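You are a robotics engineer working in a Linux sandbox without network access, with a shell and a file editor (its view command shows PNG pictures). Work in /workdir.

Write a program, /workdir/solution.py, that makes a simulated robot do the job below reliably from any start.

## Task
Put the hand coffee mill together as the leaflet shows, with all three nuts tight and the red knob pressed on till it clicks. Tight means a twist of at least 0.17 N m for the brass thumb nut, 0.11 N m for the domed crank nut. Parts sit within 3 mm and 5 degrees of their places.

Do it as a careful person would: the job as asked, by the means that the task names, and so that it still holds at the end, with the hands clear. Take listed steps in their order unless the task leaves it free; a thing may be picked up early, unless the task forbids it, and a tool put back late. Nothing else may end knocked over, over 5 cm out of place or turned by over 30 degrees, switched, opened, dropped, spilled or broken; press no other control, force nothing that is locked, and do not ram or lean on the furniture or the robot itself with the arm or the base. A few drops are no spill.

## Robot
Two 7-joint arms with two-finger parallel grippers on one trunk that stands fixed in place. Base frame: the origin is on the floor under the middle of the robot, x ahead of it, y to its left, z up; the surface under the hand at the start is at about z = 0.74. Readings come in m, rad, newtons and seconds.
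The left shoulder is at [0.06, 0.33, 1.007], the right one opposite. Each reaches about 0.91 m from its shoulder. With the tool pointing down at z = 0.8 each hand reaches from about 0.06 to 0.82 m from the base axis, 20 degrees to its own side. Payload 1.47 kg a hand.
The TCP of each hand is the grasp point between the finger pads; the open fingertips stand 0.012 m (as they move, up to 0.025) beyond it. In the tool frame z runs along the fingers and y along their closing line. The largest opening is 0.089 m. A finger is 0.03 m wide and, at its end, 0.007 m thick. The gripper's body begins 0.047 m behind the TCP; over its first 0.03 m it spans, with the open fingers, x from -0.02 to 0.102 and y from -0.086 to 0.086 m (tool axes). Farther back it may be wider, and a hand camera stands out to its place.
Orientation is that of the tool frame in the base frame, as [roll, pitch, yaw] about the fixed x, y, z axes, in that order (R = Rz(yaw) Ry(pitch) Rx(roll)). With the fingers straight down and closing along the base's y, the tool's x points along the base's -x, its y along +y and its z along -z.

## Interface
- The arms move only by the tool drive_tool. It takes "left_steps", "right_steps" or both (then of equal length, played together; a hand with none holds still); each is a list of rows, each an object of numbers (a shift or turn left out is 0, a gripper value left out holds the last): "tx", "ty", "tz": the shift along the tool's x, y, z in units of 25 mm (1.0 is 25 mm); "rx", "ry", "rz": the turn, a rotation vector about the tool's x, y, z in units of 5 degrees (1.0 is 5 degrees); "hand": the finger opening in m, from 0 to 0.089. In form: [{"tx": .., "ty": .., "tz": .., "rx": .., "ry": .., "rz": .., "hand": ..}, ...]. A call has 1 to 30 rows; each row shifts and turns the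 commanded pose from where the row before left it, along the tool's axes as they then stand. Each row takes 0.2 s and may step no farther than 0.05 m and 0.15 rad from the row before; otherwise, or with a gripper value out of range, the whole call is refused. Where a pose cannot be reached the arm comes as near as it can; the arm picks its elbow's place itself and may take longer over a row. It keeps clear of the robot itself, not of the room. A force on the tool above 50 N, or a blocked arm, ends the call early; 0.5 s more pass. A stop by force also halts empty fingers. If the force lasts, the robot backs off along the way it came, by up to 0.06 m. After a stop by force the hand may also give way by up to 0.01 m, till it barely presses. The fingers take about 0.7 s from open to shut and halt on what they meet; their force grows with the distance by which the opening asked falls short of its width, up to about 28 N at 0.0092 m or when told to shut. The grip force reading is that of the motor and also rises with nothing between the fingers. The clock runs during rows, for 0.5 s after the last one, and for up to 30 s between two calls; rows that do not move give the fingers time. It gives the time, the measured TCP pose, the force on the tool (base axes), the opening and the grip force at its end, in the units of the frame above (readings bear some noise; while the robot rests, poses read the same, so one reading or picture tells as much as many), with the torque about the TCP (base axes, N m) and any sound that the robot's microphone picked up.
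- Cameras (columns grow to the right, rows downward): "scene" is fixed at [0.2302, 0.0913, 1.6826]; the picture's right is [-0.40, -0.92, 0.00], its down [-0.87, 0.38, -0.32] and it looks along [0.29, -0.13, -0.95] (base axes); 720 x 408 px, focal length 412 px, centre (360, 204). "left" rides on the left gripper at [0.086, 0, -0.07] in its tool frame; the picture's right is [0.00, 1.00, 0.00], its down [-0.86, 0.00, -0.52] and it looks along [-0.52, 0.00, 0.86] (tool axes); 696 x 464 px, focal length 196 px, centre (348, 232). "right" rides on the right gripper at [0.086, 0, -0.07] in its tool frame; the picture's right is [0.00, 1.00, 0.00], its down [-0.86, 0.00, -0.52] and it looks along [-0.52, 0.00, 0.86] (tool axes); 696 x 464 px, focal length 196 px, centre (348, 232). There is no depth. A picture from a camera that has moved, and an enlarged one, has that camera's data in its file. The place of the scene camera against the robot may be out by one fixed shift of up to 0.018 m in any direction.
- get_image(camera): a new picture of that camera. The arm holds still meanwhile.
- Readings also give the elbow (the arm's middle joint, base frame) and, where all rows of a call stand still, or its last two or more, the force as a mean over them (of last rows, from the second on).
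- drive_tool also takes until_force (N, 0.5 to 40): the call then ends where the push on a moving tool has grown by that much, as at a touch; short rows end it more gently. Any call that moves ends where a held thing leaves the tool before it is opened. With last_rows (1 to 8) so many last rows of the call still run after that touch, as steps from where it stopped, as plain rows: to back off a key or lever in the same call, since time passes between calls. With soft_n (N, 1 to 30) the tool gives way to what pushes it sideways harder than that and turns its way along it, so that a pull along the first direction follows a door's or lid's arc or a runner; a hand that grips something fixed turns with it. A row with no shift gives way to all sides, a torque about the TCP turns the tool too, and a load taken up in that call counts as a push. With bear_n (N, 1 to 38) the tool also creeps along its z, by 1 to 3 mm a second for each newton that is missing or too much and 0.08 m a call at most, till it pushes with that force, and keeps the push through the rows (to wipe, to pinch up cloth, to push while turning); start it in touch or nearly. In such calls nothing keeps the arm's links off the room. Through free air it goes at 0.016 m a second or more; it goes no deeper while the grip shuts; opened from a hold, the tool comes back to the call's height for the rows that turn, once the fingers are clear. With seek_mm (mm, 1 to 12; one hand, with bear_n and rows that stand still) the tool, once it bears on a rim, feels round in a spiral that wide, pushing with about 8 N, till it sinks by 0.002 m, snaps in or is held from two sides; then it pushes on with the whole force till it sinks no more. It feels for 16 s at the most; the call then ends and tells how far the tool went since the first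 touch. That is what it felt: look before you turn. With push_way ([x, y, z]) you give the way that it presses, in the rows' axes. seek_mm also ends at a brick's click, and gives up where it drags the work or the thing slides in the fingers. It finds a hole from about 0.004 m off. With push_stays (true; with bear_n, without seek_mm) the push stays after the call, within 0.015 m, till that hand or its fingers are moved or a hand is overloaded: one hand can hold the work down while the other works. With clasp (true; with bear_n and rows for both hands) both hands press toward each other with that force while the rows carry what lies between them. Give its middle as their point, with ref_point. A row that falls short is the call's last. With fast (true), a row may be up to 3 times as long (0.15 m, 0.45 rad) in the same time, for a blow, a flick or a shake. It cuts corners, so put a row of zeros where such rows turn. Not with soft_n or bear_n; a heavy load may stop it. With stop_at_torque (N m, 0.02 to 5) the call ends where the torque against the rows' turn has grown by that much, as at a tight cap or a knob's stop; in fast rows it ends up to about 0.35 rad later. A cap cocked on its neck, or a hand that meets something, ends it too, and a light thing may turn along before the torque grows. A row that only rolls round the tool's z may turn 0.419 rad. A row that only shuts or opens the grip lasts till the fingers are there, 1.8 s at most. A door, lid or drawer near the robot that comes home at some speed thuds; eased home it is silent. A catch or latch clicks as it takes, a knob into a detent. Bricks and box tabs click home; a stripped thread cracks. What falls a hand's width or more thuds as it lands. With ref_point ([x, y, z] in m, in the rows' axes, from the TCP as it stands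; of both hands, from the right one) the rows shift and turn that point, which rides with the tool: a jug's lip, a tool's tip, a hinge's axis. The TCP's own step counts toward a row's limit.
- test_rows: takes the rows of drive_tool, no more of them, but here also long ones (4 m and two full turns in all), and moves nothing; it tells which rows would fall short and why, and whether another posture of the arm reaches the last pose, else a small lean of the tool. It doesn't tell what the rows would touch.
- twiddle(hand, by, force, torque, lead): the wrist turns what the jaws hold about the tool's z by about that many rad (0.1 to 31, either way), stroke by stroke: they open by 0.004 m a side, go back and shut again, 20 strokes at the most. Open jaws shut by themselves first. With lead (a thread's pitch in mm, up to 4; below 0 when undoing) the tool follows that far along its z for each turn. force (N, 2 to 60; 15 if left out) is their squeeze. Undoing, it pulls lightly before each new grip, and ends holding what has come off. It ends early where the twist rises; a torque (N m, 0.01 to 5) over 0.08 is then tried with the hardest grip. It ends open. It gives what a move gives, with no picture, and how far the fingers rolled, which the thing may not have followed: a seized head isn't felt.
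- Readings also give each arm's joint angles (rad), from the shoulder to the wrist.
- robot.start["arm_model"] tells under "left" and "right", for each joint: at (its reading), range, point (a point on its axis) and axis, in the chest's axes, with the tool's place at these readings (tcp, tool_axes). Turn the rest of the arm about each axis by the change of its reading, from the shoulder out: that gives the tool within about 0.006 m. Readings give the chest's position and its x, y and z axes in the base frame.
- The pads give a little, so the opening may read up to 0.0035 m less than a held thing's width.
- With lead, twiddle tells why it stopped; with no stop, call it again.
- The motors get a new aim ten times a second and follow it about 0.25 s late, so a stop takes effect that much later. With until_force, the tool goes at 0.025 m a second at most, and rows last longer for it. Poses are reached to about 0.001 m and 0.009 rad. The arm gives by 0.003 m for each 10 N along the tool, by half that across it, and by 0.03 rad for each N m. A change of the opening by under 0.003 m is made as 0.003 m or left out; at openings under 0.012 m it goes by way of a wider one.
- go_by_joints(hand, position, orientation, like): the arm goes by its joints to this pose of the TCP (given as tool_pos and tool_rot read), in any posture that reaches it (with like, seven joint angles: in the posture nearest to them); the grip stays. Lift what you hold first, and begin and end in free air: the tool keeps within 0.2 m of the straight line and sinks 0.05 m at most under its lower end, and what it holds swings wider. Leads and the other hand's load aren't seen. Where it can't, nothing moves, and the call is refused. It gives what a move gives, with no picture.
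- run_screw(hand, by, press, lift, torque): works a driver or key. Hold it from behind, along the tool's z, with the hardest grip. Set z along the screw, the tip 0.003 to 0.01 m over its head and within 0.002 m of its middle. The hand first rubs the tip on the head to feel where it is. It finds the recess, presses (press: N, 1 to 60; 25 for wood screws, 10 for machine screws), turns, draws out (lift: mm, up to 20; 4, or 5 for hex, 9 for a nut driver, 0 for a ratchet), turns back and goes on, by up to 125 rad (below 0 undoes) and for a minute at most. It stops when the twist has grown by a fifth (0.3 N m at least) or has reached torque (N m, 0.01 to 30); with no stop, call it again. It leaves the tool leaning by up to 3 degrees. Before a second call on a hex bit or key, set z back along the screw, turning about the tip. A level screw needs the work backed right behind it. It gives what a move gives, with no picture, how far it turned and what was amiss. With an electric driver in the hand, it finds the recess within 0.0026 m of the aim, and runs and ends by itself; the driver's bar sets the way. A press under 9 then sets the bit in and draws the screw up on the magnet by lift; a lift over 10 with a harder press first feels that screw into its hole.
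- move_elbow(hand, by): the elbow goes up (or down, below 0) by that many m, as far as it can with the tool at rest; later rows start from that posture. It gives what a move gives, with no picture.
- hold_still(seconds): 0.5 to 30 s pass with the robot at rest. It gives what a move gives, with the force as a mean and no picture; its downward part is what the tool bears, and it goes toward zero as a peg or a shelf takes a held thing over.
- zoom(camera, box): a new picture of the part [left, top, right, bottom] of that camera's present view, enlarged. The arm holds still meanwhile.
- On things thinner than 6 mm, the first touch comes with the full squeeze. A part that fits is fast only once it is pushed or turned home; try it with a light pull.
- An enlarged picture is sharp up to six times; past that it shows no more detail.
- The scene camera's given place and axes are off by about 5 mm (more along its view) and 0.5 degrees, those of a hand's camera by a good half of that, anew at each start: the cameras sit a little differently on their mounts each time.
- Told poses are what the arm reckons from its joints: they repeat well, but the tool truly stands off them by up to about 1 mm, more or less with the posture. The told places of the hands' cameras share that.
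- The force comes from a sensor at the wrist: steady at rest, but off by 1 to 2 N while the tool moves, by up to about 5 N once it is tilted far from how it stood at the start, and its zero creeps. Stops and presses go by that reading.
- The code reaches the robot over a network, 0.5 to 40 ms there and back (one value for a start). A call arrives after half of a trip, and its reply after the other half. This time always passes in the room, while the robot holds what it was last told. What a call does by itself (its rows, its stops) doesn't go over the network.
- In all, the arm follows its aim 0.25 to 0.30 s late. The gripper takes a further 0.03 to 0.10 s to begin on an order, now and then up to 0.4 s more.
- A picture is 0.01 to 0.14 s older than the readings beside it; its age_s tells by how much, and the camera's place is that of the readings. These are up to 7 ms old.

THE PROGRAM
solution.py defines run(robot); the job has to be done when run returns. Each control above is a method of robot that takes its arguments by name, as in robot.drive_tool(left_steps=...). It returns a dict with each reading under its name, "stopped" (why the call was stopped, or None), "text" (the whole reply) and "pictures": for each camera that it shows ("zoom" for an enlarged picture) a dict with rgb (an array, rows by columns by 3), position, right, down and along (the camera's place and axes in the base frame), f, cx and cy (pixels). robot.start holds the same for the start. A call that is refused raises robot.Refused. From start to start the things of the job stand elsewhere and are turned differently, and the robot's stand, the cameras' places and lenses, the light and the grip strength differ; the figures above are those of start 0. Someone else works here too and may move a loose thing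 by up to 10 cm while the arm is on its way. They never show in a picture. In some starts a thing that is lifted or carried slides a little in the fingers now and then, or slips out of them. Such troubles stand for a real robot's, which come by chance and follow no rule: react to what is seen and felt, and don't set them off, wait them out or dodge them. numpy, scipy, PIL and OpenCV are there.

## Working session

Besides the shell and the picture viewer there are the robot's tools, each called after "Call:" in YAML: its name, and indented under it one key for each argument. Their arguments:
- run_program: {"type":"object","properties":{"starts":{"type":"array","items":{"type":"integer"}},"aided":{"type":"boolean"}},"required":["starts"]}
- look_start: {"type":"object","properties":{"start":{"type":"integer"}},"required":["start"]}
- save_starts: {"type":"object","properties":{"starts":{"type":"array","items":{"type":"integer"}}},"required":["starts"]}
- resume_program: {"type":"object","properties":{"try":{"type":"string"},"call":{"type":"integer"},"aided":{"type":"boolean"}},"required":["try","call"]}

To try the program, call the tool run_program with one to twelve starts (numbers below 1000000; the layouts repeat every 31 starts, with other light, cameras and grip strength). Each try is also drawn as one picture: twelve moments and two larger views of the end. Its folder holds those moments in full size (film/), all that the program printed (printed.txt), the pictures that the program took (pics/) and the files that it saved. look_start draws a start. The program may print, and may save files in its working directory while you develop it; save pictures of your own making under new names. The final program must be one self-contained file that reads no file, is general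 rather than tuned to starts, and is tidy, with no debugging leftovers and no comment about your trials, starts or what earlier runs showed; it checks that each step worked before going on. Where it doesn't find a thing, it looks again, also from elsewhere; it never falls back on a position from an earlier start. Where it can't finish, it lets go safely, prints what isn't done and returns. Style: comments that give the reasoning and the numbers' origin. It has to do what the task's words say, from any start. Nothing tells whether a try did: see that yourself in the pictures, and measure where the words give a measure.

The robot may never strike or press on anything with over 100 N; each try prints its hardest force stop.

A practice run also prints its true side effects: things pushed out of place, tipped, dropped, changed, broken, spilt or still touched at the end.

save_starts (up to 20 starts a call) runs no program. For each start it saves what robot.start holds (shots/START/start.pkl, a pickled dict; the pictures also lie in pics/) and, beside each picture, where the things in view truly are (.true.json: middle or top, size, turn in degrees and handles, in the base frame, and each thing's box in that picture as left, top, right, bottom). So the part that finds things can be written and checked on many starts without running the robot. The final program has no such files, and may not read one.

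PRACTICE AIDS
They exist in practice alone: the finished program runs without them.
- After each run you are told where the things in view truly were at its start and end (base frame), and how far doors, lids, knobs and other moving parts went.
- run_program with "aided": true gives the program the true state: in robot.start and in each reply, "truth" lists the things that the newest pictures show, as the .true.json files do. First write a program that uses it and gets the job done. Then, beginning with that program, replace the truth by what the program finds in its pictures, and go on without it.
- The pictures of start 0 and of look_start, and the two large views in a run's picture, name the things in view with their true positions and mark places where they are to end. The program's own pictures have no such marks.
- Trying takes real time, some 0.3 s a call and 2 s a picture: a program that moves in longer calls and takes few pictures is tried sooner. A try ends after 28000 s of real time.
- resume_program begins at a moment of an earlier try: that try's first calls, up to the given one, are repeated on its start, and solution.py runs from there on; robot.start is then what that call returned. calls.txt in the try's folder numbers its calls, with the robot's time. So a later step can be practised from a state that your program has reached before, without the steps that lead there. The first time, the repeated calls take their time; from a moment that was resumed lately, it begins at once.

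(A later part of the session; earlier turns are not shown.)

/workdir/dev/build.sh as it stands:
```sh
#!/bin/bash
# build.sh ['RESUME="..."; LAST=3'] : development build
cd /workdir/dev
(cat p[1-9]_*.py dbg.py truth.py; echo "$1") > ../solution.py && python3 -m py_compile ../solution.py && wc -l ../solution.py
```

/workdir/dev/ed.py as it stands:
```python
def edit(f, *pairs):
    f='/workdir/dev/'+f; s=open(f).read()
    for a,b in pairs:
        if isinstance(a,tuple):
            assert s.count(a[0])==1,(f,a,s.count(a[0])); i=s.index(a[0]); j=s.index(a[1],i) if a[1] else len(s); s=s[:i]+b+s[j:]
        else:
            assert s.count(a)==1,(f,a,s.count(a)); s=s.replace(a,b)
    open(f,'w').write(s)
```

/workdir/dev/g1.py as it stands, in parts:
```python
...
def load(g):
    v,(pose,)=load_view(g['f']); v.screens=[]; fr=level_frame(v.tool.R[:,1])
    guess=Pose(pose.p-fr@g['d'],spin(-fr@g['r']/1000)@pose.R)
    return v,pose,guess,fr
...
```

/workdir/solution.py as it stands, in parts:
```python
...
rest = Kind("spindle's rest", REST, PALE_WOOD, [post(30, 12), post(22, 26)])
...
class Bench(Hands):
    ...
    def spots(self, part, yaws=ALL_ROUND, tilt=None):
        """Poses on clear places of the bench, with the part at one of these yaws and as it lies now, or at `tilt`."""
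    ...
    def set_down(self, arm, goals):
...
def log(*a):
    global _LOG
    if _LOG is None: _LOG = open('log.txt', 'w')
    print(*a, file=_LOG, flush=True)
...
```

```bash
cd /workdir; cat dev/p8_job.py; cat dev/dbg.py dev/truth.py
```

```text
# ---------------------------------------------------------------- the job

CRANK_YAW = deg(-90)               # the leaflet shows the crank toward the right
PIN = np.array([CRANK_LENGTH, 0, 10])      # where the knob sits on the crank


class Job(Bench):
    """The steps of the leaflet. Each may be called again after a trouble, and then goes on where it was."""

    def enter_drawer(self):
        """Leads the drawer into its slot by its front."""
        part, out = self.part(drawer), -self.mill.R[:, 0]
        x, y, z = self.mill.inward(part.pose.outward([TRAY, 0, 0]))
        if x > -HALF_BOX and abs(y) < 6 and abs(z - PLATE) < 6 and not part.lying:      # it was let go in the slot
            return
        for other in self.loose():
            if other is not part and DRAWER_WAY.at(self.mill).distance(other.pose.outward(other.kind.skin)).min() < 0:
                self.set_aside(other)
        # The fingers stay 24 mm clear of the box; 74 mm further out the tray's end is clear of it too.
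        # The slot leaves 1.5 mm in height, and the touch on the plate tips the tray's end up a little.
        seat = Pose([-HALF_BOX - 24, 0, PLATE + 1.5], spin([0, 0.012, 0]))
        arm = self.fetch(part, [self.mill @ seat], 74 * out + 5 * UP)
        self.travel(arm, self.mill @ seat @ arm.held.inverse() + 74 * out + 90 * UP)
        self.gauge(arm)
        self.locate(arm.look(self.mill.outward([-60, 0, 90]), 95))
        before = self.mill @ seat @ arm.held.inverse() + 74 * out
        arm.move(before + 70 * UP)
        arm.move(before + 8 * UP, step=5, until_force=4)
        arm.move(before - 12 * UP, step=1.2, until_force=2)       # the plate tells the height
        rise = arm.tool.p[2] - before.p[2] + 0.5
        log("plate", rise, arm.force - arm.idle_force)  # DEV
        if not arm.stopped or abs(rise) > 8:
            raise Trouble("the drawer did not come down on the plate")
        arm.drive([before + rise * UP, before + rise * UP - 3 * out])
        self.insert(arm, self.mill @ seat + rise * UP, 74 * out, slack=32)
        arm.move(arm.aim - 4 * UP, step=1, until_force=2)
        self.release(arm, 45 * out)

    def push_drawer(self):
        """Pushes the drawer's front, 8 mm thick, against the box, with the fingers astride its knob."""
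        part, out, R = self.part(drawer), -self.mill.R[:, 0], attitude(self.mill.yaw, deg(30))
        corner = R @ [15.5, 0, tip_reach(34) + 1]                 # the fingers' foremost edge
        home = Pose(self.mill.outward([-HALF_BOX - 8, 0, PLATE + 22]) - corner, R)
        gap = -HALF_BOX - self.mill.inward(part.pose.p)[0]
        arm, start, q = self.best([home + (gap + 32) * out], 34, HOVER * UP, part)
        if np.linalg.norm(arm.aim.p - start.p) > 50 or np.abs(arm.aim.R - R).max() > 0.5:
            self.travel(arm, start + HOVER * UP, q)
        arm.grip(34)
        arm.move(start, step=5, until_force=4)
        for force in (2.5, 4.5):
            arm.move(home - 6 * out, step=2, until_force=force)
            front = arm.tool.p + corner
            if (arm.tool.p - home.p) @ out < 1:
                break
        arm.move(arm.aim + 20 * out)
        arm.move(arm.aim + 90 * UP)
        self.locate(arm.look(self.mill.outward([-20, 0, 70]), 85))
        gap = -HALF_BOX - 8 - self.mill.inward(front)[0]
        log("drawer", self.mill.inward(front))  # DEV
        if gap > 1.5:
            part.pose = self.mill @ Pose([-HALF_BOX - gap, 0, PLATE])
            raise Trouble("the drawer is not home")
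        self.settle(part, Pose([-HALF_BOX, 0, PLATE]))

    def sits(self, part, seat):
        """Whether the part is known to be on this seat; one that slips may drop right onto it."""
        gap, folds = (self.mill @ seat).inverse() @ part.pose, part.kind.folds
        if not part.lost and np.linalg.norm(gap.p) < 2.8 and gap.tilt < deg(5) and abs(wrap(gap.yaw, 2 * np.pi / folds)) < deg(8):
            self.settle(part, self.mill.inverse() @ part.pose if folds == 1 else seat)
        return bool(part.seat)

    def put(self, part, seat, depth):
        """Lowers a part onto its seat (in the mill's frame); it meets the mill `depth` above that."""
        if part.seat or self.sits(part, seat):
            return
        kind, rise = part.kind, depth + 9
        arm = self.fetch(part, kind.alike(self.mill @ seat), rise * UP)
        goal, q = self.choose(arm, kind.alike(self.mill @ seat), rise * UP)
        seat, tool = self.mill.inverse() @ goal, goal @ arm.held.inverse()
        # From a little way back, the camera sees both part and seat, so its errors cancel.
        back = level_frame(tool.R[:, 1])[:, 0] * -(kind.width / 2 + 25)
        self.travel(arm, tool + (rise + 8) * UP - back, q)
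        self.gauge(arm)
        view = arm.look((arm.tool @ arm.held).p + back / 2, 55)
        view.screens = [solid.at(arm.tool @ arm.held) for solid in kind.hull]
        self.locate(view)
        goal = self.mill @ seat
        arm.move(goal @ arm.held.inverse() + rise * UP)
        try:
            arm.move(goal @ arm.held.inverse() + (depth + 3) * UP, step=4, until_force=5)
            self.insert(arm, goal, rise * UP)
        finally:
            if part.lost:                  # it slipped right above its seat, so the search begins there
                part.pose = goal
        self.release(arm, (rise + 10) * UP)
        view = arm.look(goal.outward(kind.middle), kind.radius + 20)
        # The crank may turn with the spindle, and droops on it.
        pose, support = fit([view], kind.shape, turn_search(view, kind.shape, goal, 0.3) if kind is crank else goal,
                            [2, 2, 2, 0, 0.04 * (kind is crank), 0.02], frame=goal.R)
        log("after", kind.name, pose.p - goal.p, "sup %.2f" % support); show("after", view, (kind.shape, pose))  # DEV
        if support < SURE:
            part.pose, part.lost = goal, True
            raise Trouble(f"the {kind.name} is not on its seat")
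        self.settle(part, seat)

    def screw(self, part, low, torque, rub):
        """Turns a nut down until its underside is at `low` (mill's frame) and it bears the torque.

        Beside the hopper the wrist can turn only part of a circle. So between gripped strokes, which
        feel for the torque, the open fingers spin the nut: each in turn rubs along its side,
        with the hand shifted by `rub`.
        """
        kind, seat, seen = part.kind, self.mill.outward(low) + 2 * UP, [part.pose]
        arm, hold, bearings, q = self.stroke(part, seat)
        at = lambda bearing: Pose(seat, yawed(bearing)) @ hold

        def centre():
            """Follows the nut, as the mill creeps under the strokes."""
            view = arm.look(seen[-1].outward(kind.middle), 25)
            pose, support = fit([view], kind.shape, seen[-1], [2, 2, 2, 0, 0, 0], search=6)
            log("nut", self.mill.inward(pose.p), "sup %.2f" % support); show("nut", view, (kind.shape, pose))  # DEV
            if support > SURE:
                seen.append(pose)
                seat[:2] = pose.p[:2]

        self.travel(arm, at(bearings[0]) + 25 * UP, q)
        arm.grip(kind.opening)
        centre()
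        arm.move(at(bearings[0]), step=4, until_force=5)
        ahead, aside = heading(bearings[0]), heading(bearings[0] + np.pi / 2)
        cycle = [(3, 1), (-5, 1), (-13, 1), (-13, 0), (-13, -1), (-5, -1), (3, -1), (11, -1), (11, 0), (11, 1)]
        # The arm follows a good row late, so even a short stroke is cut into ten rows or more.
        bearings, stops = np.linspace(bearings[0], bearings[-1], max(len(bearings), 10)), []
        for _ in range(30):
            arm.drive([at(bearing) for bearing in bearings], hand=0, stop_at_torque=torque)
            stops.append("torque grew" in (arm.stopped or ""))
            reached = np.argmin([np.linalg.norm(at(bearing).R - arm.aim.R) for bearing in bearings])
            arm.grip(30)
            arm.drive([at(bearing) for bearing in bearings[reached::-1]])
            centre()
            if sum(stops[-4:]) == 3:       # a single stop may come from a knock
                break
            if not any(stops[-2:]):
                arm.drive([at(bearings[0]) + 11 * ahead + rub * k * aside for k in (0, 1)])
                arm.drive([at(bearings[0]) + a * ahead + rub * k * aside for a, k in cycle * 3])
                arm.drive([at(bearings[0]) + a * ahead for a in (11, 0)])
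        arm.grip(kind.opening)
        arm.move(arm.aim + 40 * UP, step=10)
        # A camera overhead tells a height to about 3 mm; a nut that jams at once stays 6 to 9 mm up.
        if sum(stops[-4:]) < 3 or min(pose.p[2] for pose in seen) > BENCH + low[2] + 4.5:
            raise Trouble(f"the {kind.name} does not get tight")
        self.settle(part, Pose(low))
        self.move_mill(self.mill + (seat - part.pose.p) * [1, 1, 0])

    def fit_thumb_nut(self, number):
        # The nut rests on the stud's thread 6 mm above the hopper's ear.
        part, low = self.part(thumb_nut, number), STUDS[number] + (LID + EAR - 1) * UP
        self.put(part, Pose(low + 6 * UP), 7)
        self.screw(part, low, 0.24, 4.5)          # 0.17 N m and a margin for the sensor

    def overlook(self, height):
        """Brings a camera above the spindle, as little above `height` as it can."""
        for extra in (0, 50, 100):
            arm = self.vantage(self.mill.outward((height + extra) * UP))
            if arm:
                return arm
        raise Trouble("no camera gets above the spindle")

    def hexagon_yaw(self):
        """How the spindle's hexagon is turned against the mill, as seen from straight above."""
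        arm, top = self.overlook(SPINDLE_TIP + 125), self.mill.outward(HEXAGON_TOP * UP)
        view, corners = arm.look(top, 15), [6 * heading(k * np.pi / 3) for k in range(7)]
        poses = [Pose(top, yawed(yaw)) for yaw in deg(np.arange(0, 60, 3))]
        scores, poses = zip(*slide_search(view, [Lines(*zip(corners, corners[1:]))], poses, np.eye(3)[:2], 4)[:-1])
        # The match has a broad peak, so its mean is taken.
        yaw = np.angle(np.exp([6j * pose.yaw for pose in poses]) @ np.square(scores - np.min(scores))) / 6
        log("hexagon", np.degrees(yaw), poses[0].p - top, np.array(scores)[::3]); show("hex", view, ([Lines(*zip(corners, corners[1:]))], Pose(poses[0].p, yawed(yaw))))  # DEV
        return yaw - self.mill.yaw

    def fit_crank(self):
        # It goes on a little short of its place; turning the domed nut takes it on to there.
        yaw = CRANK_YAW + deg(8) + (self.hexagon_yaw() - CRANK_YAW - deg(8)) % deg(60)
        self.put(self.part(crank), Pose([0, 0, CRANK_SEAT], yawed(yaw)), 25)

    def crank_yaw(self):
        """Measures the mill and which way its crank points."""
        arm, part = self.overlook(380), self.part(crank)
        view = arm.look(self.mill.outward(150 * UP), 105)
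        self.locate(view)
        shape = CRANK_ARM
        if self.part(knob).seat:
            shape = shape + [Moved(piece, Pose(PIN)) for piece in KNOB]
        poses = [self.mill @ Pose([0, 0, CRANK_SEAT], yawed(yaw)) for yaw in deg(np.arange(0, 360, 2))]
        pose, support = fit([view], shape, slide_search(view, shape, poses, np.eye(3)[:2], 2)[0][1], [1, 1, 0, 0, 0, 0.03])
        log("crank at", np.degrees(pose.yaw - self.mill.yaw), self.mill.inward(pose.p), "sup %.2f" % support); show("crank", view, (shape, pose))  # DEV
        if support < SURE:
            raise Trouble("the crank is not to be seen")
        self.settle(part, self.mill.inverse() @ pose)
        if self.part(knob).seat:
            self.settle(self.part(knob), part.seat @ Pose(PIN))
        return part.seat.yaw

    def block_crank(self):
        """Sets the shut fingers of one hand where the crank's end is to stop, so that the spindle cannot turn."""
        place = self.mill @ Pose([0, 0, CRANK_SEAT], yawed(CRANK_YAW))
        point, way = place.outward([CRANK_LENGTH, -9.55, 3.5]), -70 * place.R[:, 1]
        poses = [Pose(point - 26 * R[:, 2], R) for R in
                 (attitude(self.mill.yaw + deg(bearing), deg(lean)) for lean in (80, 70) for bearing in (10, 0, 20))]
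        arm, pose, q = self.best(poses, 0, way, self.part(crank), arms=self.arms[1:], extra=0.5 * np.arange(6))
        self.travel(arm, pose + way, q)
        arm.grip(0)
        arm.move(pose, step=4, until_force=4)
        self.helper, self.busy = arm, None

    def free_crank(self):
        if self.busy:
            self.park(self.busy)
        arm, self.busy, self.helper = self.helper, self.helper, None
        arm.move(arm.aim - 70 * arm.aim.R[:, 2] * [1, 1, 0], step=10)

    def fit_domed_nut(self):
        part, low = self.part(domed_nut), (CRANK_SEAT + 10.5) * UP
        self.put(part, Pose(low + 9 * UP), 6)
        self.block_crank()
        self.screw(part, low, 0.18, 7)            # 0.11 N m and a margin; the spindle has play
        self.settle(self.part(crank), Pose([0, 0, CRANK_SEAT], yawed(CRANK_YAW)))
        self.free_crank()

    def place_knob(self):
        """Sets the knob on the crank's pin, where it rests about 3 mm above its seat."""
        part, lever = self.part(knob), self.part(crank)
        self.crank_yaw()
        if not part.lost and np.linalg.norm(part.pose.p - lever.pose.outward(PIN)) < 6:      # it slipped onto the pin
            return self.settle(part, lever.seat @ Pose(PIN))
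        goals = knob.alike(lever.pose @ Pose(PIN))
        arm = self.fetch(part, goals, 35 * UP)
        goal, q = self.choose(arm, goals, 35 * UP)
        self.travel(arm, goal @ arm.held.inverse() + 35 * UP, q)
        self.gauge(arm)
        view = arm.look(goal.p + 35 * UP, 45)
        view.screens = [solid.at(arm.tool @ arm.held) for solid in knob.hull]
        pose, support = fit([view], CRANK_ARM, lever.pose, [2, 2, 0, 0, 0, 0], search=3)
        log("pin", pose.p - lever.pose.p, "sup %.2f" % support); show("pin", view, (CRANK_ARM, pose))  # DEV
        if support > SURE:                 # the fingers may hide the pin; then the look from above serves
            goal = goal + (pose.p - lever.pose.p)
        arm.move(goal @ arm.held.inverse() + 30 * UP)
        try:
            arm.move(goal @ arm.held.inverse() + 20 * UP, step=4, until_force=4)
            self.insert(arm, goal, 35 * UP, slack=5)
        finally:
            if part.lost:
                part.pose = goal
        self.release(arm, 50 * UP)
        self.settle(part, self.mill.inverse() @ goal)

    def press_knob(self):
        """The knob slides in the grip before it clicks, so the shut fingers press on its top."""
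        part = self.part(knob)
        if not part.seat:
            self.place_knob()
        # The hand leans, which lengthens its reach, and so it is the fingertips' lower edge that presses.
        edge, top = np.array([-14.5, 0, tip_reach(0) + 1]), part.pose.outward(knob.top * UP)
        poses = [Pose(top - R @ edge, R) for R in (attitude(bearing, deg(25)) for bearing in deg(np.arange(-60, 61, 15)))]
        arm, tool, q = self.best(poses, 0, 40 * UP, part)
        self.travel(arm, tool + 40 * UP, q)
        arm.grip(WIDE_OPEN)
        view = arm.look(part.middle, 30)
        pose, support = fit([view], KNOB, Pose(part.pose.p + 3 * UP), [3, 3, 1, 0.03, 0.03, 0], search=6)
        log("knob", pose.p - part.pose.p, "sup %.2f colour %.2f" % (support, likeness(view, knob, pose))); show("knob", view, (KNOB, pose))  # DEV
        if support < SURE or likeness(view, knob, pose) < 0.1:
            part.seat, part.lost = None, True
            raise Trouble("the knob is not on its pin")
        tool = tool + (pose.outward(knob.top * UP) - top) * [1, 1, 0]
        arm.grip(0)
        arm.move(tool + 40 * UP)
        arm.move(tool + 8 * UP, step=5, until_force=4)
        arm.move(tool - 8 * UP, step=2, until_force=3)
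        for force in (8, 12, 15, 18, 21, 24, 27, 30):             # no harder than it takes, as the mill could tip
            arm.drive([arm.aim] * 8, bear_n=force, push_way=(-UP @ arm.aim.R).tolist())
            clicked = "heard: snap" in arm.text
            if clicked:
                break
        arm.move(arm.aim + 40 * UP, step=4)
        if not clicked:
            raise Trouble("the knob did not click")

    def set_crank(self):
        """Turns the crank by its knob to where the leaflet shows it."""
        part = self.part(knob)
        for _ in range(4):
            turn = wrap(CRANK_YAW - self.crank_yaw())
            if abs(turn) < deg(2):
                return
            holds = [pose @ knob.hold(0, deg(30)) + 10 * UP for pose in knob.alike(part.pose)]
            arm, tool, q = self.best(holds, knob.opening, 40 * UP, part)
            self.travel(arm, tool + 40 * UP, q)
            arm.grip(knob.opening)
            arm.move(tool, step=4, until_force=4)
            arm.grip(0)
            arm.move(tool.turned(np.clip(turn, -0.3, 0.3) * UP, self.mill.p), step=2, until_force=4)
            arm.grip(knob.opening)
            arm.move(arm.aim + 40 * UP, step=10)
        raise Trouble("the crank does not stay at its place")

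    def clear_hands(self):
        """Lifts the working hand off the work, takes the helping hand away and puts down what is held."""
        arm = self.busy
        if arm:
            if not arm.load and 4 < arm.width < 80:
                arm.grip(arm.width + 6)
            if arm.tool.p[2] < BENCH + 270:
                arm.move(arm.aim + HOVER * UP, step=5, until_force=10)
        if self.helper:
            self.free_crank()
        if arm and arm.load:
            self.set_down(arm, self.spots(arm.load))

    def recover(self):
        """After a trouble, finds the mill and all lost parts anew."""
        self.clear_hands()
        if self.parts:
            self.find_mill(self.busy or self.arms[1])
            self.search_all()

    def steps(self):
        put = lambda kind, z, depth, yaw=0: lambda: self.put(self.part(kind), Pose([0, 0, z], yawed(yaw)), depth)
        return [("find the mill and its parts", self.survey),
                ("lead the drawer into its slot", self.enter_drawer),
                ("push the drawer home", self.push_drawer),
                ("put the ring burr in", put(ring, LID - POCKET_DEPTH, 13)),
                ("stand the spindle in", put(spindle, SPINDLE_FOOT, 41)),
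                ("put the hopper on", put(hopper, LID, 99, deg(-45))),
                ("tighten the first thumb nut", lambda: self.fit_thumb_nut(0)),
                ("tighten the second thumb nut", lambda: self.fit_thumb_nut(1)),
                ("put the bush on", put(bush, 126, 58)),
                ("put the cover on", put(cover, 135, 49)),
                ("put the collar on", put(collar, 149, 35)),
                ("put the crank on", self.fit_crank),
                ("tighten the domed nut", self.fit_domed_nut),
                ("press the knob on", self.press_knob),
                ("turn the crank to its place", self.set_crank)]


def run(robot):
    job = Job(robot)
    job, first = begin(robot)  # DEV
    steps = job.steps()
    steps = steps[first:]  # DEV
    troubles = 0
    while steps and troubles < 7:
        name, step = steps[0]
        try:
            if troubles:
                job.recover()
            save(job, len(job.steps()) - len(steps))  # DEV
            step()
            steps, troubles = steps[1:], 0
        except (Trouble, robot.Refused) as trouble:
            print(f"{name}: {trouble}")
            log("TROUBLE", name, trouble)  # DEV
            troubles += 1
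    try:
        if steps:
            job.clear_hands()
        if job.busy:
            job.park(job.busy)
    except (Trouble, robot.Refused) as trouble:
        print(f"clearing the hands: {trouble}")
    print("not done: " + "; ".join(name for name, _ in steps) if steps else "the mill is put together")


# ---------------------------------------------------------------- development only
import pickle, time, os
np.set_printoptions(suppress=True, precision=2, linewidth=170)
_LOG = None
_N = [0]
def log(*a):
    global _LOG
    if _LOG is None: _LOG = open('log.txt', 'w')
    print(*a, file=_LOG, flush=True)
def overlay(view, items, gain=1.4):
    im = cv2.convertScaleAbs(view.rgb[..., ::-1], alpha=gain)
    for k, (shape, pose) in enumerate(items):
        for u in view.project(edges_in(view, shape, pose)[0]):
            cv2.circle(im, (int(u[0] * 16), int(u[1] * 16)), 14, ((0, 255, 0), (255, 0, 255), (255, 255, 0))[k % 3], -1, cv2.LINE_AA, 4)
    return im
def show(tag, view, *items):
    _N[0] += 1
    os.makedirs('ov', exist_ok=True)
    cv2.imwrite(f'ov/{_N[0]:03d}_{tag}.jpg', overlay(view, items), [1, 90])
    d = {k: v for k, v in view.__dict__.items() if k not in ('log', 'tool', 'eye', 'screens')}; d['screens_'] = [(x.half, x.pose.p, x.pose.R, x.rounded) for x in view.screens if isinstance(x, Solid)]
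    pickle.dump((d, (view.tool.p, view.tool.R), (view.eye.p, view.eye.R), [(p.p, p.R) for s, p in items]), open(f'ov/{_N[0]:03d}_{tag}.pkl', 'wb'))
def load_view(f):
    d, tool, eye, poses = pickle.load(open(f, 'rb'))
    v = View.__new__(View); v.__dict__.update(d); v.tool = Pose(*tool); v.eye = Pose(*eye); v.screens = [Solid(-h, h, r, Pose(p, R)) for h, p, R, r in d.get('screens_', [])]
    v.log = cv2.GaussianBlur(np.log(v.rgb.astype(np.float32) + 12), (0, 0), 0.9)
    return v, [Pose(*p) for p in poses]
class Spy:
    """counts calls and logs the replies"""
    def __init__(s, robot, n=0): s.r = robot; s.start = s.start0 = robot.start; s.Refused = robot.Refused; s.n = n; s.t0 = time.time(); s.clock = 0; s.seen = []
    def __getattr__(s, name):
        f = getattr(s.r, name)
        def call(**kw):
            r = f(**kw); s.n += 1; s.last = r
            side = kw.get('hand') or ('left' if 'left_steps' in kw else 'right')
            if 'clock' in r and name not in ('zoom', 'get_image', 'test_rows'):
                s.clock = r['clock']
                extra = [l for l in r['text'].split('\n') if not l.startswith(('left_', 'right_', 'clock', 'chest', 'left joints', 'right joints'))]
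                opts = {k: (v if isinstance(v, bool) else np.round(v, 2).tolist()) for k, v in kw.items() if not k.endswith('steps') and k not in ('position', 'orientation', 'like', 'hand')}
                rows = kw.get(side + '_steps', [])
                log(f"   #{s.n} t{r['clock']} {side[0]} {name[:5]} {len(rows)} {opts or ''} p{np.array(r[side + '_tool_pos']) * 1000} F{r[side + '_contact_force']} M{r[side + '_moment']} w{r[side + '_width'] * 1000:.1f}", *[e[:int(os.environ.get('W', 400))].replace('the force on the tool changed by as much as was asked; the commanded pose now lies on the row\'s line, as far along as the tool got', 'TOUCH') for e in extra])
            for t in r.get('truth') or []:
                if t['name'] in NAMES or t['name'] == 'coffee mill box':
                    c = np.array(t['centre']) * 1000; old = [o for o in s.seen if o[0] == t['name']]
                    o = min(old, key=lambda o: np.linalg.norm(o[1] - c), default=None)
                    if o is None or np.linalg.norm(o[1] - c) > 1.8 or (t['name'] in ('crank arm', 'coffee mill box') and abs(o[2] - t['yaw']) > 1.5):
                        if o is not None and (np.linalg.norm(o[1] - c) < 20 or t['name'] != 'brass thumb nut'): s.seen = [x for x in s.seen if x is not o]
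                        s.seen.append((t['name'], c, t['yaw'])); log('   T', t['name'], c, t['yaw'], np.array(t.get('size', [0])) * 1000)
            return r
        return call


NAMES = {'grounds drawer': drawer, 'ring burr': ring, 'burr spindle': spindle, 'bean hopper': hopper, 'white bearing bush': bush, 'wooden hopper cover': cover,
         'brass spacer collar': collar, 'crank arm': crank, 'brass thumb nut': thumb_nut, 'domed crank nut': domed_nut, 'red crank knob': knob}
KINDS = {k.name: k for k in NAMES.values()}
def true_part(t):
    k = NAMES[t['name']]; c = np.array(t['centre']) * 1000; yaw = deg(t['yaw'])
    if k is drawer: yaw += np.pi / 2; return Part(k, Pose([*(c - 32.5 * heading(yaw))[:2], BENCH], yawed(yaw)))
    if k is crank: return Part(k, Pose([*(c - 38.55 * heading(yaw))[:2], BENCH], yawed(yaw)))
    if k is hopper: yaw += np.pi / 4
    if k is knob: return Part(k, Pose(c + 19 * heading(yaw), yawed(yaw) @ spin([0, -np.pi / 2, 0])))
    return Part(k, Pose([c[0], c[1], BENCH + 12 * (k is spindle)], yawed(yaw)))
def from_truth(job, things):
    job.parts = [true_part(t) for t in things if t['name'] in NAMES]
    b = [t for t in things if t['name'] == 'coffee mill box'][0]
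    job.mill = Pose([b['centre'][0] * 1000 + 10, b['centre'][1] * 1000, BENCH])
KINDS[rest.name] = rest
def save(job, step):
    P = lambda p: p and (p.p, p.R)
    ix = lambda a: a and job.arms.index(a)
    d = dict(n=job.robot.n, step=step, start={k: v for k, v in job.robot.start0.items() if k != 'pictures'}, mill=P(job.mill), room=P(job.room),
             parts=[(p.kind.name, P(p.pose), P(p.seat), p.lost) for p in job.parts], busy=ix(job.busy), helper=ix(job.helper),
             arms=[(P(a.camera), a.load and job.parts.index(a.load), P(a.held), P(a.aim), a.wood) for a in job.arms])
    pickle.dump(d, open(f'state_{job.robot.n}.pkl', 'wb')); log('==', job.steps()[step][0], 'call', job.robot.n, 'clock', job.robot.clock, 'real %.0f cpu %.0f' % (time.time() - job.robot.t0, time.process_time()))
    if LAST is not None and step > LAST: raise SystemExit
def restore(cls, robot, f, now=None):
    d = pickle.load(open(f, 'rb')); P = lambda p: p and Pose(*p)
    spy = Spy(robot, d['n']); now = robot.start; spy.start = spy.start0 = d['start']
    job = cls(spy); job.mill = P(d['mill']); job.room = P(d['room'])
    for name, pose, fitted, lost in d['parts']:
        job.parts.append(Part(KINDS[name], P(pose), lost)); job.parts[-1].seat = P(fitted)
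    job.helper = None if d.get('helper') is None else job.arms[d['helper']]
    job.busy = None if d['busy'] is None else job.arms[d['busy']]
    for a, (cam, load, held, aim, wood) in zip(job.arms, d['arms']):
        a.camera = P(cam); a.load = None if load is None else job.parts[load]; a.held = P(held); a.read(now); a.aim = P(aim); a.wood = wood
    return job, d['step']
RESUME = LAST = None
def begin(robot):
    if RESUME:
        import glob
        # several states may be given: the one whose arms stand as the robot's do is taken
        here = np.r_[robot.start['left_tool_pos'], robot.start['right_tool_pos']] * 1000
        fs = [f for r in RESUME.split() for f in glob.glob('/workdir/runs/' + r)]
        f = min(fs, key=lambda f: np.abs(np.concatenate([a[3][0] for a in pickle.load(open(f, 'rb'))['arms']]) - here).sum())
        return restore(Job, robot, f)
    return Job(Spy(robot)), 0
```

```bash
cd /workdir; for s in 93 94 97 102 104 108; do echo "== $s"; ls runs/046_start$s/state_*.pkl | sed 's/.*state_//; s/.pkl//' | sort -n | tr '\n' ' '; echo; grep -E "^==|TROUBLE" runs/046_start$s/log.txt | cut -c1-150 | tail -4; done
```

```text
== 93
0 39 63 69 117 138 158 232 343 364 383 403 428 449 
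TROUBLE put the crank on the crank slipped out of the fingers
== put the crank on call 428 clock 816.1 real 1731 cpu 206
== tighten the domed nut call 449 clock 876.8 real 1811 cpu 215
TROUBLE tighten the domed nut the domed nut is not where it was
== 94
0 39 
== find the mill and its parts call 0 clock 0 real 0 cpu 1
== lead the drawer into its slot call 39 clock 83.3 real 233 cpu 56
TROUBLE lead the drawer into its slot the drawer slipped out of the fingers
== 97
0 39 61 67 86 108 130 211 324 344 
== tighten the second thumb nut call 211 clock 444.3 real 963 cpu 123
== put the bush on call 324 clock 642.2 real 1359 cpu 141
== put the cover on call 344 clock 680.8 real 1429 cpu 149
TROUBLE put the cover on the cover slipped out of the fingers
== 102
0 39 99 105 125 148 
== put the ring burr in call 105 clock 243.8 real 540 cpu 111
== stand the spindle in call 125 clock 279.7 real 607 cpu 121
== put the hopper on call 148 clock 317.0 real 672 cpu 129
TROUBLE put the hopper on the hopper is not where it was
== 104
0 
== find the mill and its parts call 0 clock 0 real 0 cpu 1
== 108
0 39 76 84 109 129 152 227 309 330 350 370 393 487 527 531 535 539 543 547 
== press the knob on call 543 clock 1041.5 real 2401 cpu 246
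TROUBLE press the knob on no hand has room at [665. -14. 974.]
== press the knob on call 547 clock 1049.1 real 2416 cpu 253
TROUBLE press the knob on no hand has room at [665. -14. 974.]
```

```bash
cd /workdir; dev/build.sh 'RESUME="046_start94/state_39.pkl"; LAST=2'
```

```text
2071 ../solution.py
```

Call:
resume_program:
  try: "046_start94"
  call: 39
  aided: true

```text
start 94: the program ran to its end; ended at 164 s after 44 calls; force stops 0; side effects: none; picture: runs/047_start94/film.png
truly, at the start (base frame, m): grounds drawer middle [0.635, 0.197, 0.759], turned -52.0 degrees; ring burr middle [0.558, -0.021, 0.752], turned -24.0 degrees; burr spindle middle [0.794, -0.19, 0.816], turned -91.0 degrees; bean hopper middle [0.688, -0.12, 0.765], turned -45.0 degrees; white bearing bush middle [0.734, -0.252, 0.751], turned 88.0 degrees; wooden hopper cover middle [0.75, 0.156, 0.745], turned 2.0 degrees; brass spacer collar middle [0.518, 0.198, 0.745], turned -58.0 degrees; crank arm middle [0.516, -0.114, 0.753], turned 172.0 degrees; brass thumb nut middle [0.557, 0.095, 0.749], turned 163.0 degrees; brass thumb nut middle [0.444, 0.104, 0.749], turned 95.0 degrees; domed crank nut middle [0.428, -0.14, 0.751], turned 12.0 degrees; red crank knob middle [0.545, -0.232, 0.754], turned 80.0 degrees; black handwheel middle [0.548, 0.298, 0.746], turned -90.0 degrees; black handwheel middle [0.624, 0.298, 0.746], turned -90.0 degrees; blue index cap middle [0.512, 0.478, 0.747], turned -90.0 degrees; red index cap middle [0.512, 0.538, 0.747], turned -90.0 degrees
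truly, at the end (base frame, m): grounds drawer middle [0.687, 0.015, 0.771], turned -90.0 degrees; ring burr middle [0.443, -0.005, 0.752], turned 171.0 degrees; burr spindle middle [0.794, -0.19, 0.816], turned -91.0 degrees; bean hopper middle [0.688, -0.12, 0.765], turned -45.0 degrees; white bearing bush middle [0.734, -0.252, 0.751], turned 88.0 degrees; wooden hopper cover middle [0.75, 0.156, 0.745], turned 2.0 degrees; brass spacer collar middle [0.518, 0.198, 0.745], turned -58.0 degrees; crank arm middle [0.516, -0.114, 0.753], turned 172.0 degrees; brass thumb nut middle [0.557, 0.095, 0.749], turned 163.0 degrees; brass thumb nut middle [0.444, 0.104, 0.749], turned 95.0 degrees; domed crank nut middle [0.428, -0.14, 0.751], turned 12.0 degrees; red crank knob middle [0.545, -0.232, 0.754], turned 80.0 degrees; coffee mill box middle [0.71, 0.015, 0.791], turned -90.0 degrees; spindle rest middle [0.794, -0.19, 0.753], turned -91.0 degrees; black handwheel middle [0.624, 0.298, 0.746], turned -90.0 degrees; black handwheel middle [0.548, 0.298, 0.746], turned -90.0 degrees
```

```bash
cd /workdir; cat > /tmp/e.py <<'EOF'
from ed import edit
edit('p8_job.py',
("""            self.set_down(arm, self.spots(arm.load))
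""", """            # The place that it came from suits this hold in any case, but the spindle would have to find its rest.
            self.set_down(arm, self.spots(arm.load) + [arm.load.pose] * (arm.load.kind is not spindle))
"""),
("""        except (Trouble, robot.Refused) as trouble:
            print(f"{name}: {trouble}")
            log("TROUBLE", name, trouble)  # DEV
""", """        except Exception as trouble:       # whatever went wrong, the way on is to look anew
            print(f"{name}: {trouble}")
            log("TROUBLE", name, trouble, "" if isinstance(trouble, Trouble) else "CRASH " + __import__("traceback").format_exc())  # DEV
"""),
("""    except (Trouble, robot.Refused) as trouble:
        print(f"clearing the hands: {trouble}")""", """    except Exception as trouble:
        print(f"clearing the hands: {trouble}")"""))
EOF
PYTHONPATH=/workdir/dev python3 /tmp/e.py
cat > dev/final.sh <<'EOF'
#!/bin/bash
# final.sh : the self-contained program, without the development lines
cd /workdir/dev
cat p[1-9]_*.py | grep -v '# DEV$' | sed 's/except self.robot.Refused as e:/except self.robot.Refused:/' > ../solution.py && python3 -m py_compile ../solution.py && wc -l ../solution.py
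grep -nE '\blog\(|show\(|DEV|pickle|open\(' ../solution.py | grep -v 'np.log('
EOF
chmod +x dev/final.sh; dev/final.sh; python3 -m pyflakes solution.py 2>&1 | head; dev/build.sh
```

```text
1943 ../solution.py
python3.13: No module named pyflakes
2072 ../solution.py
```

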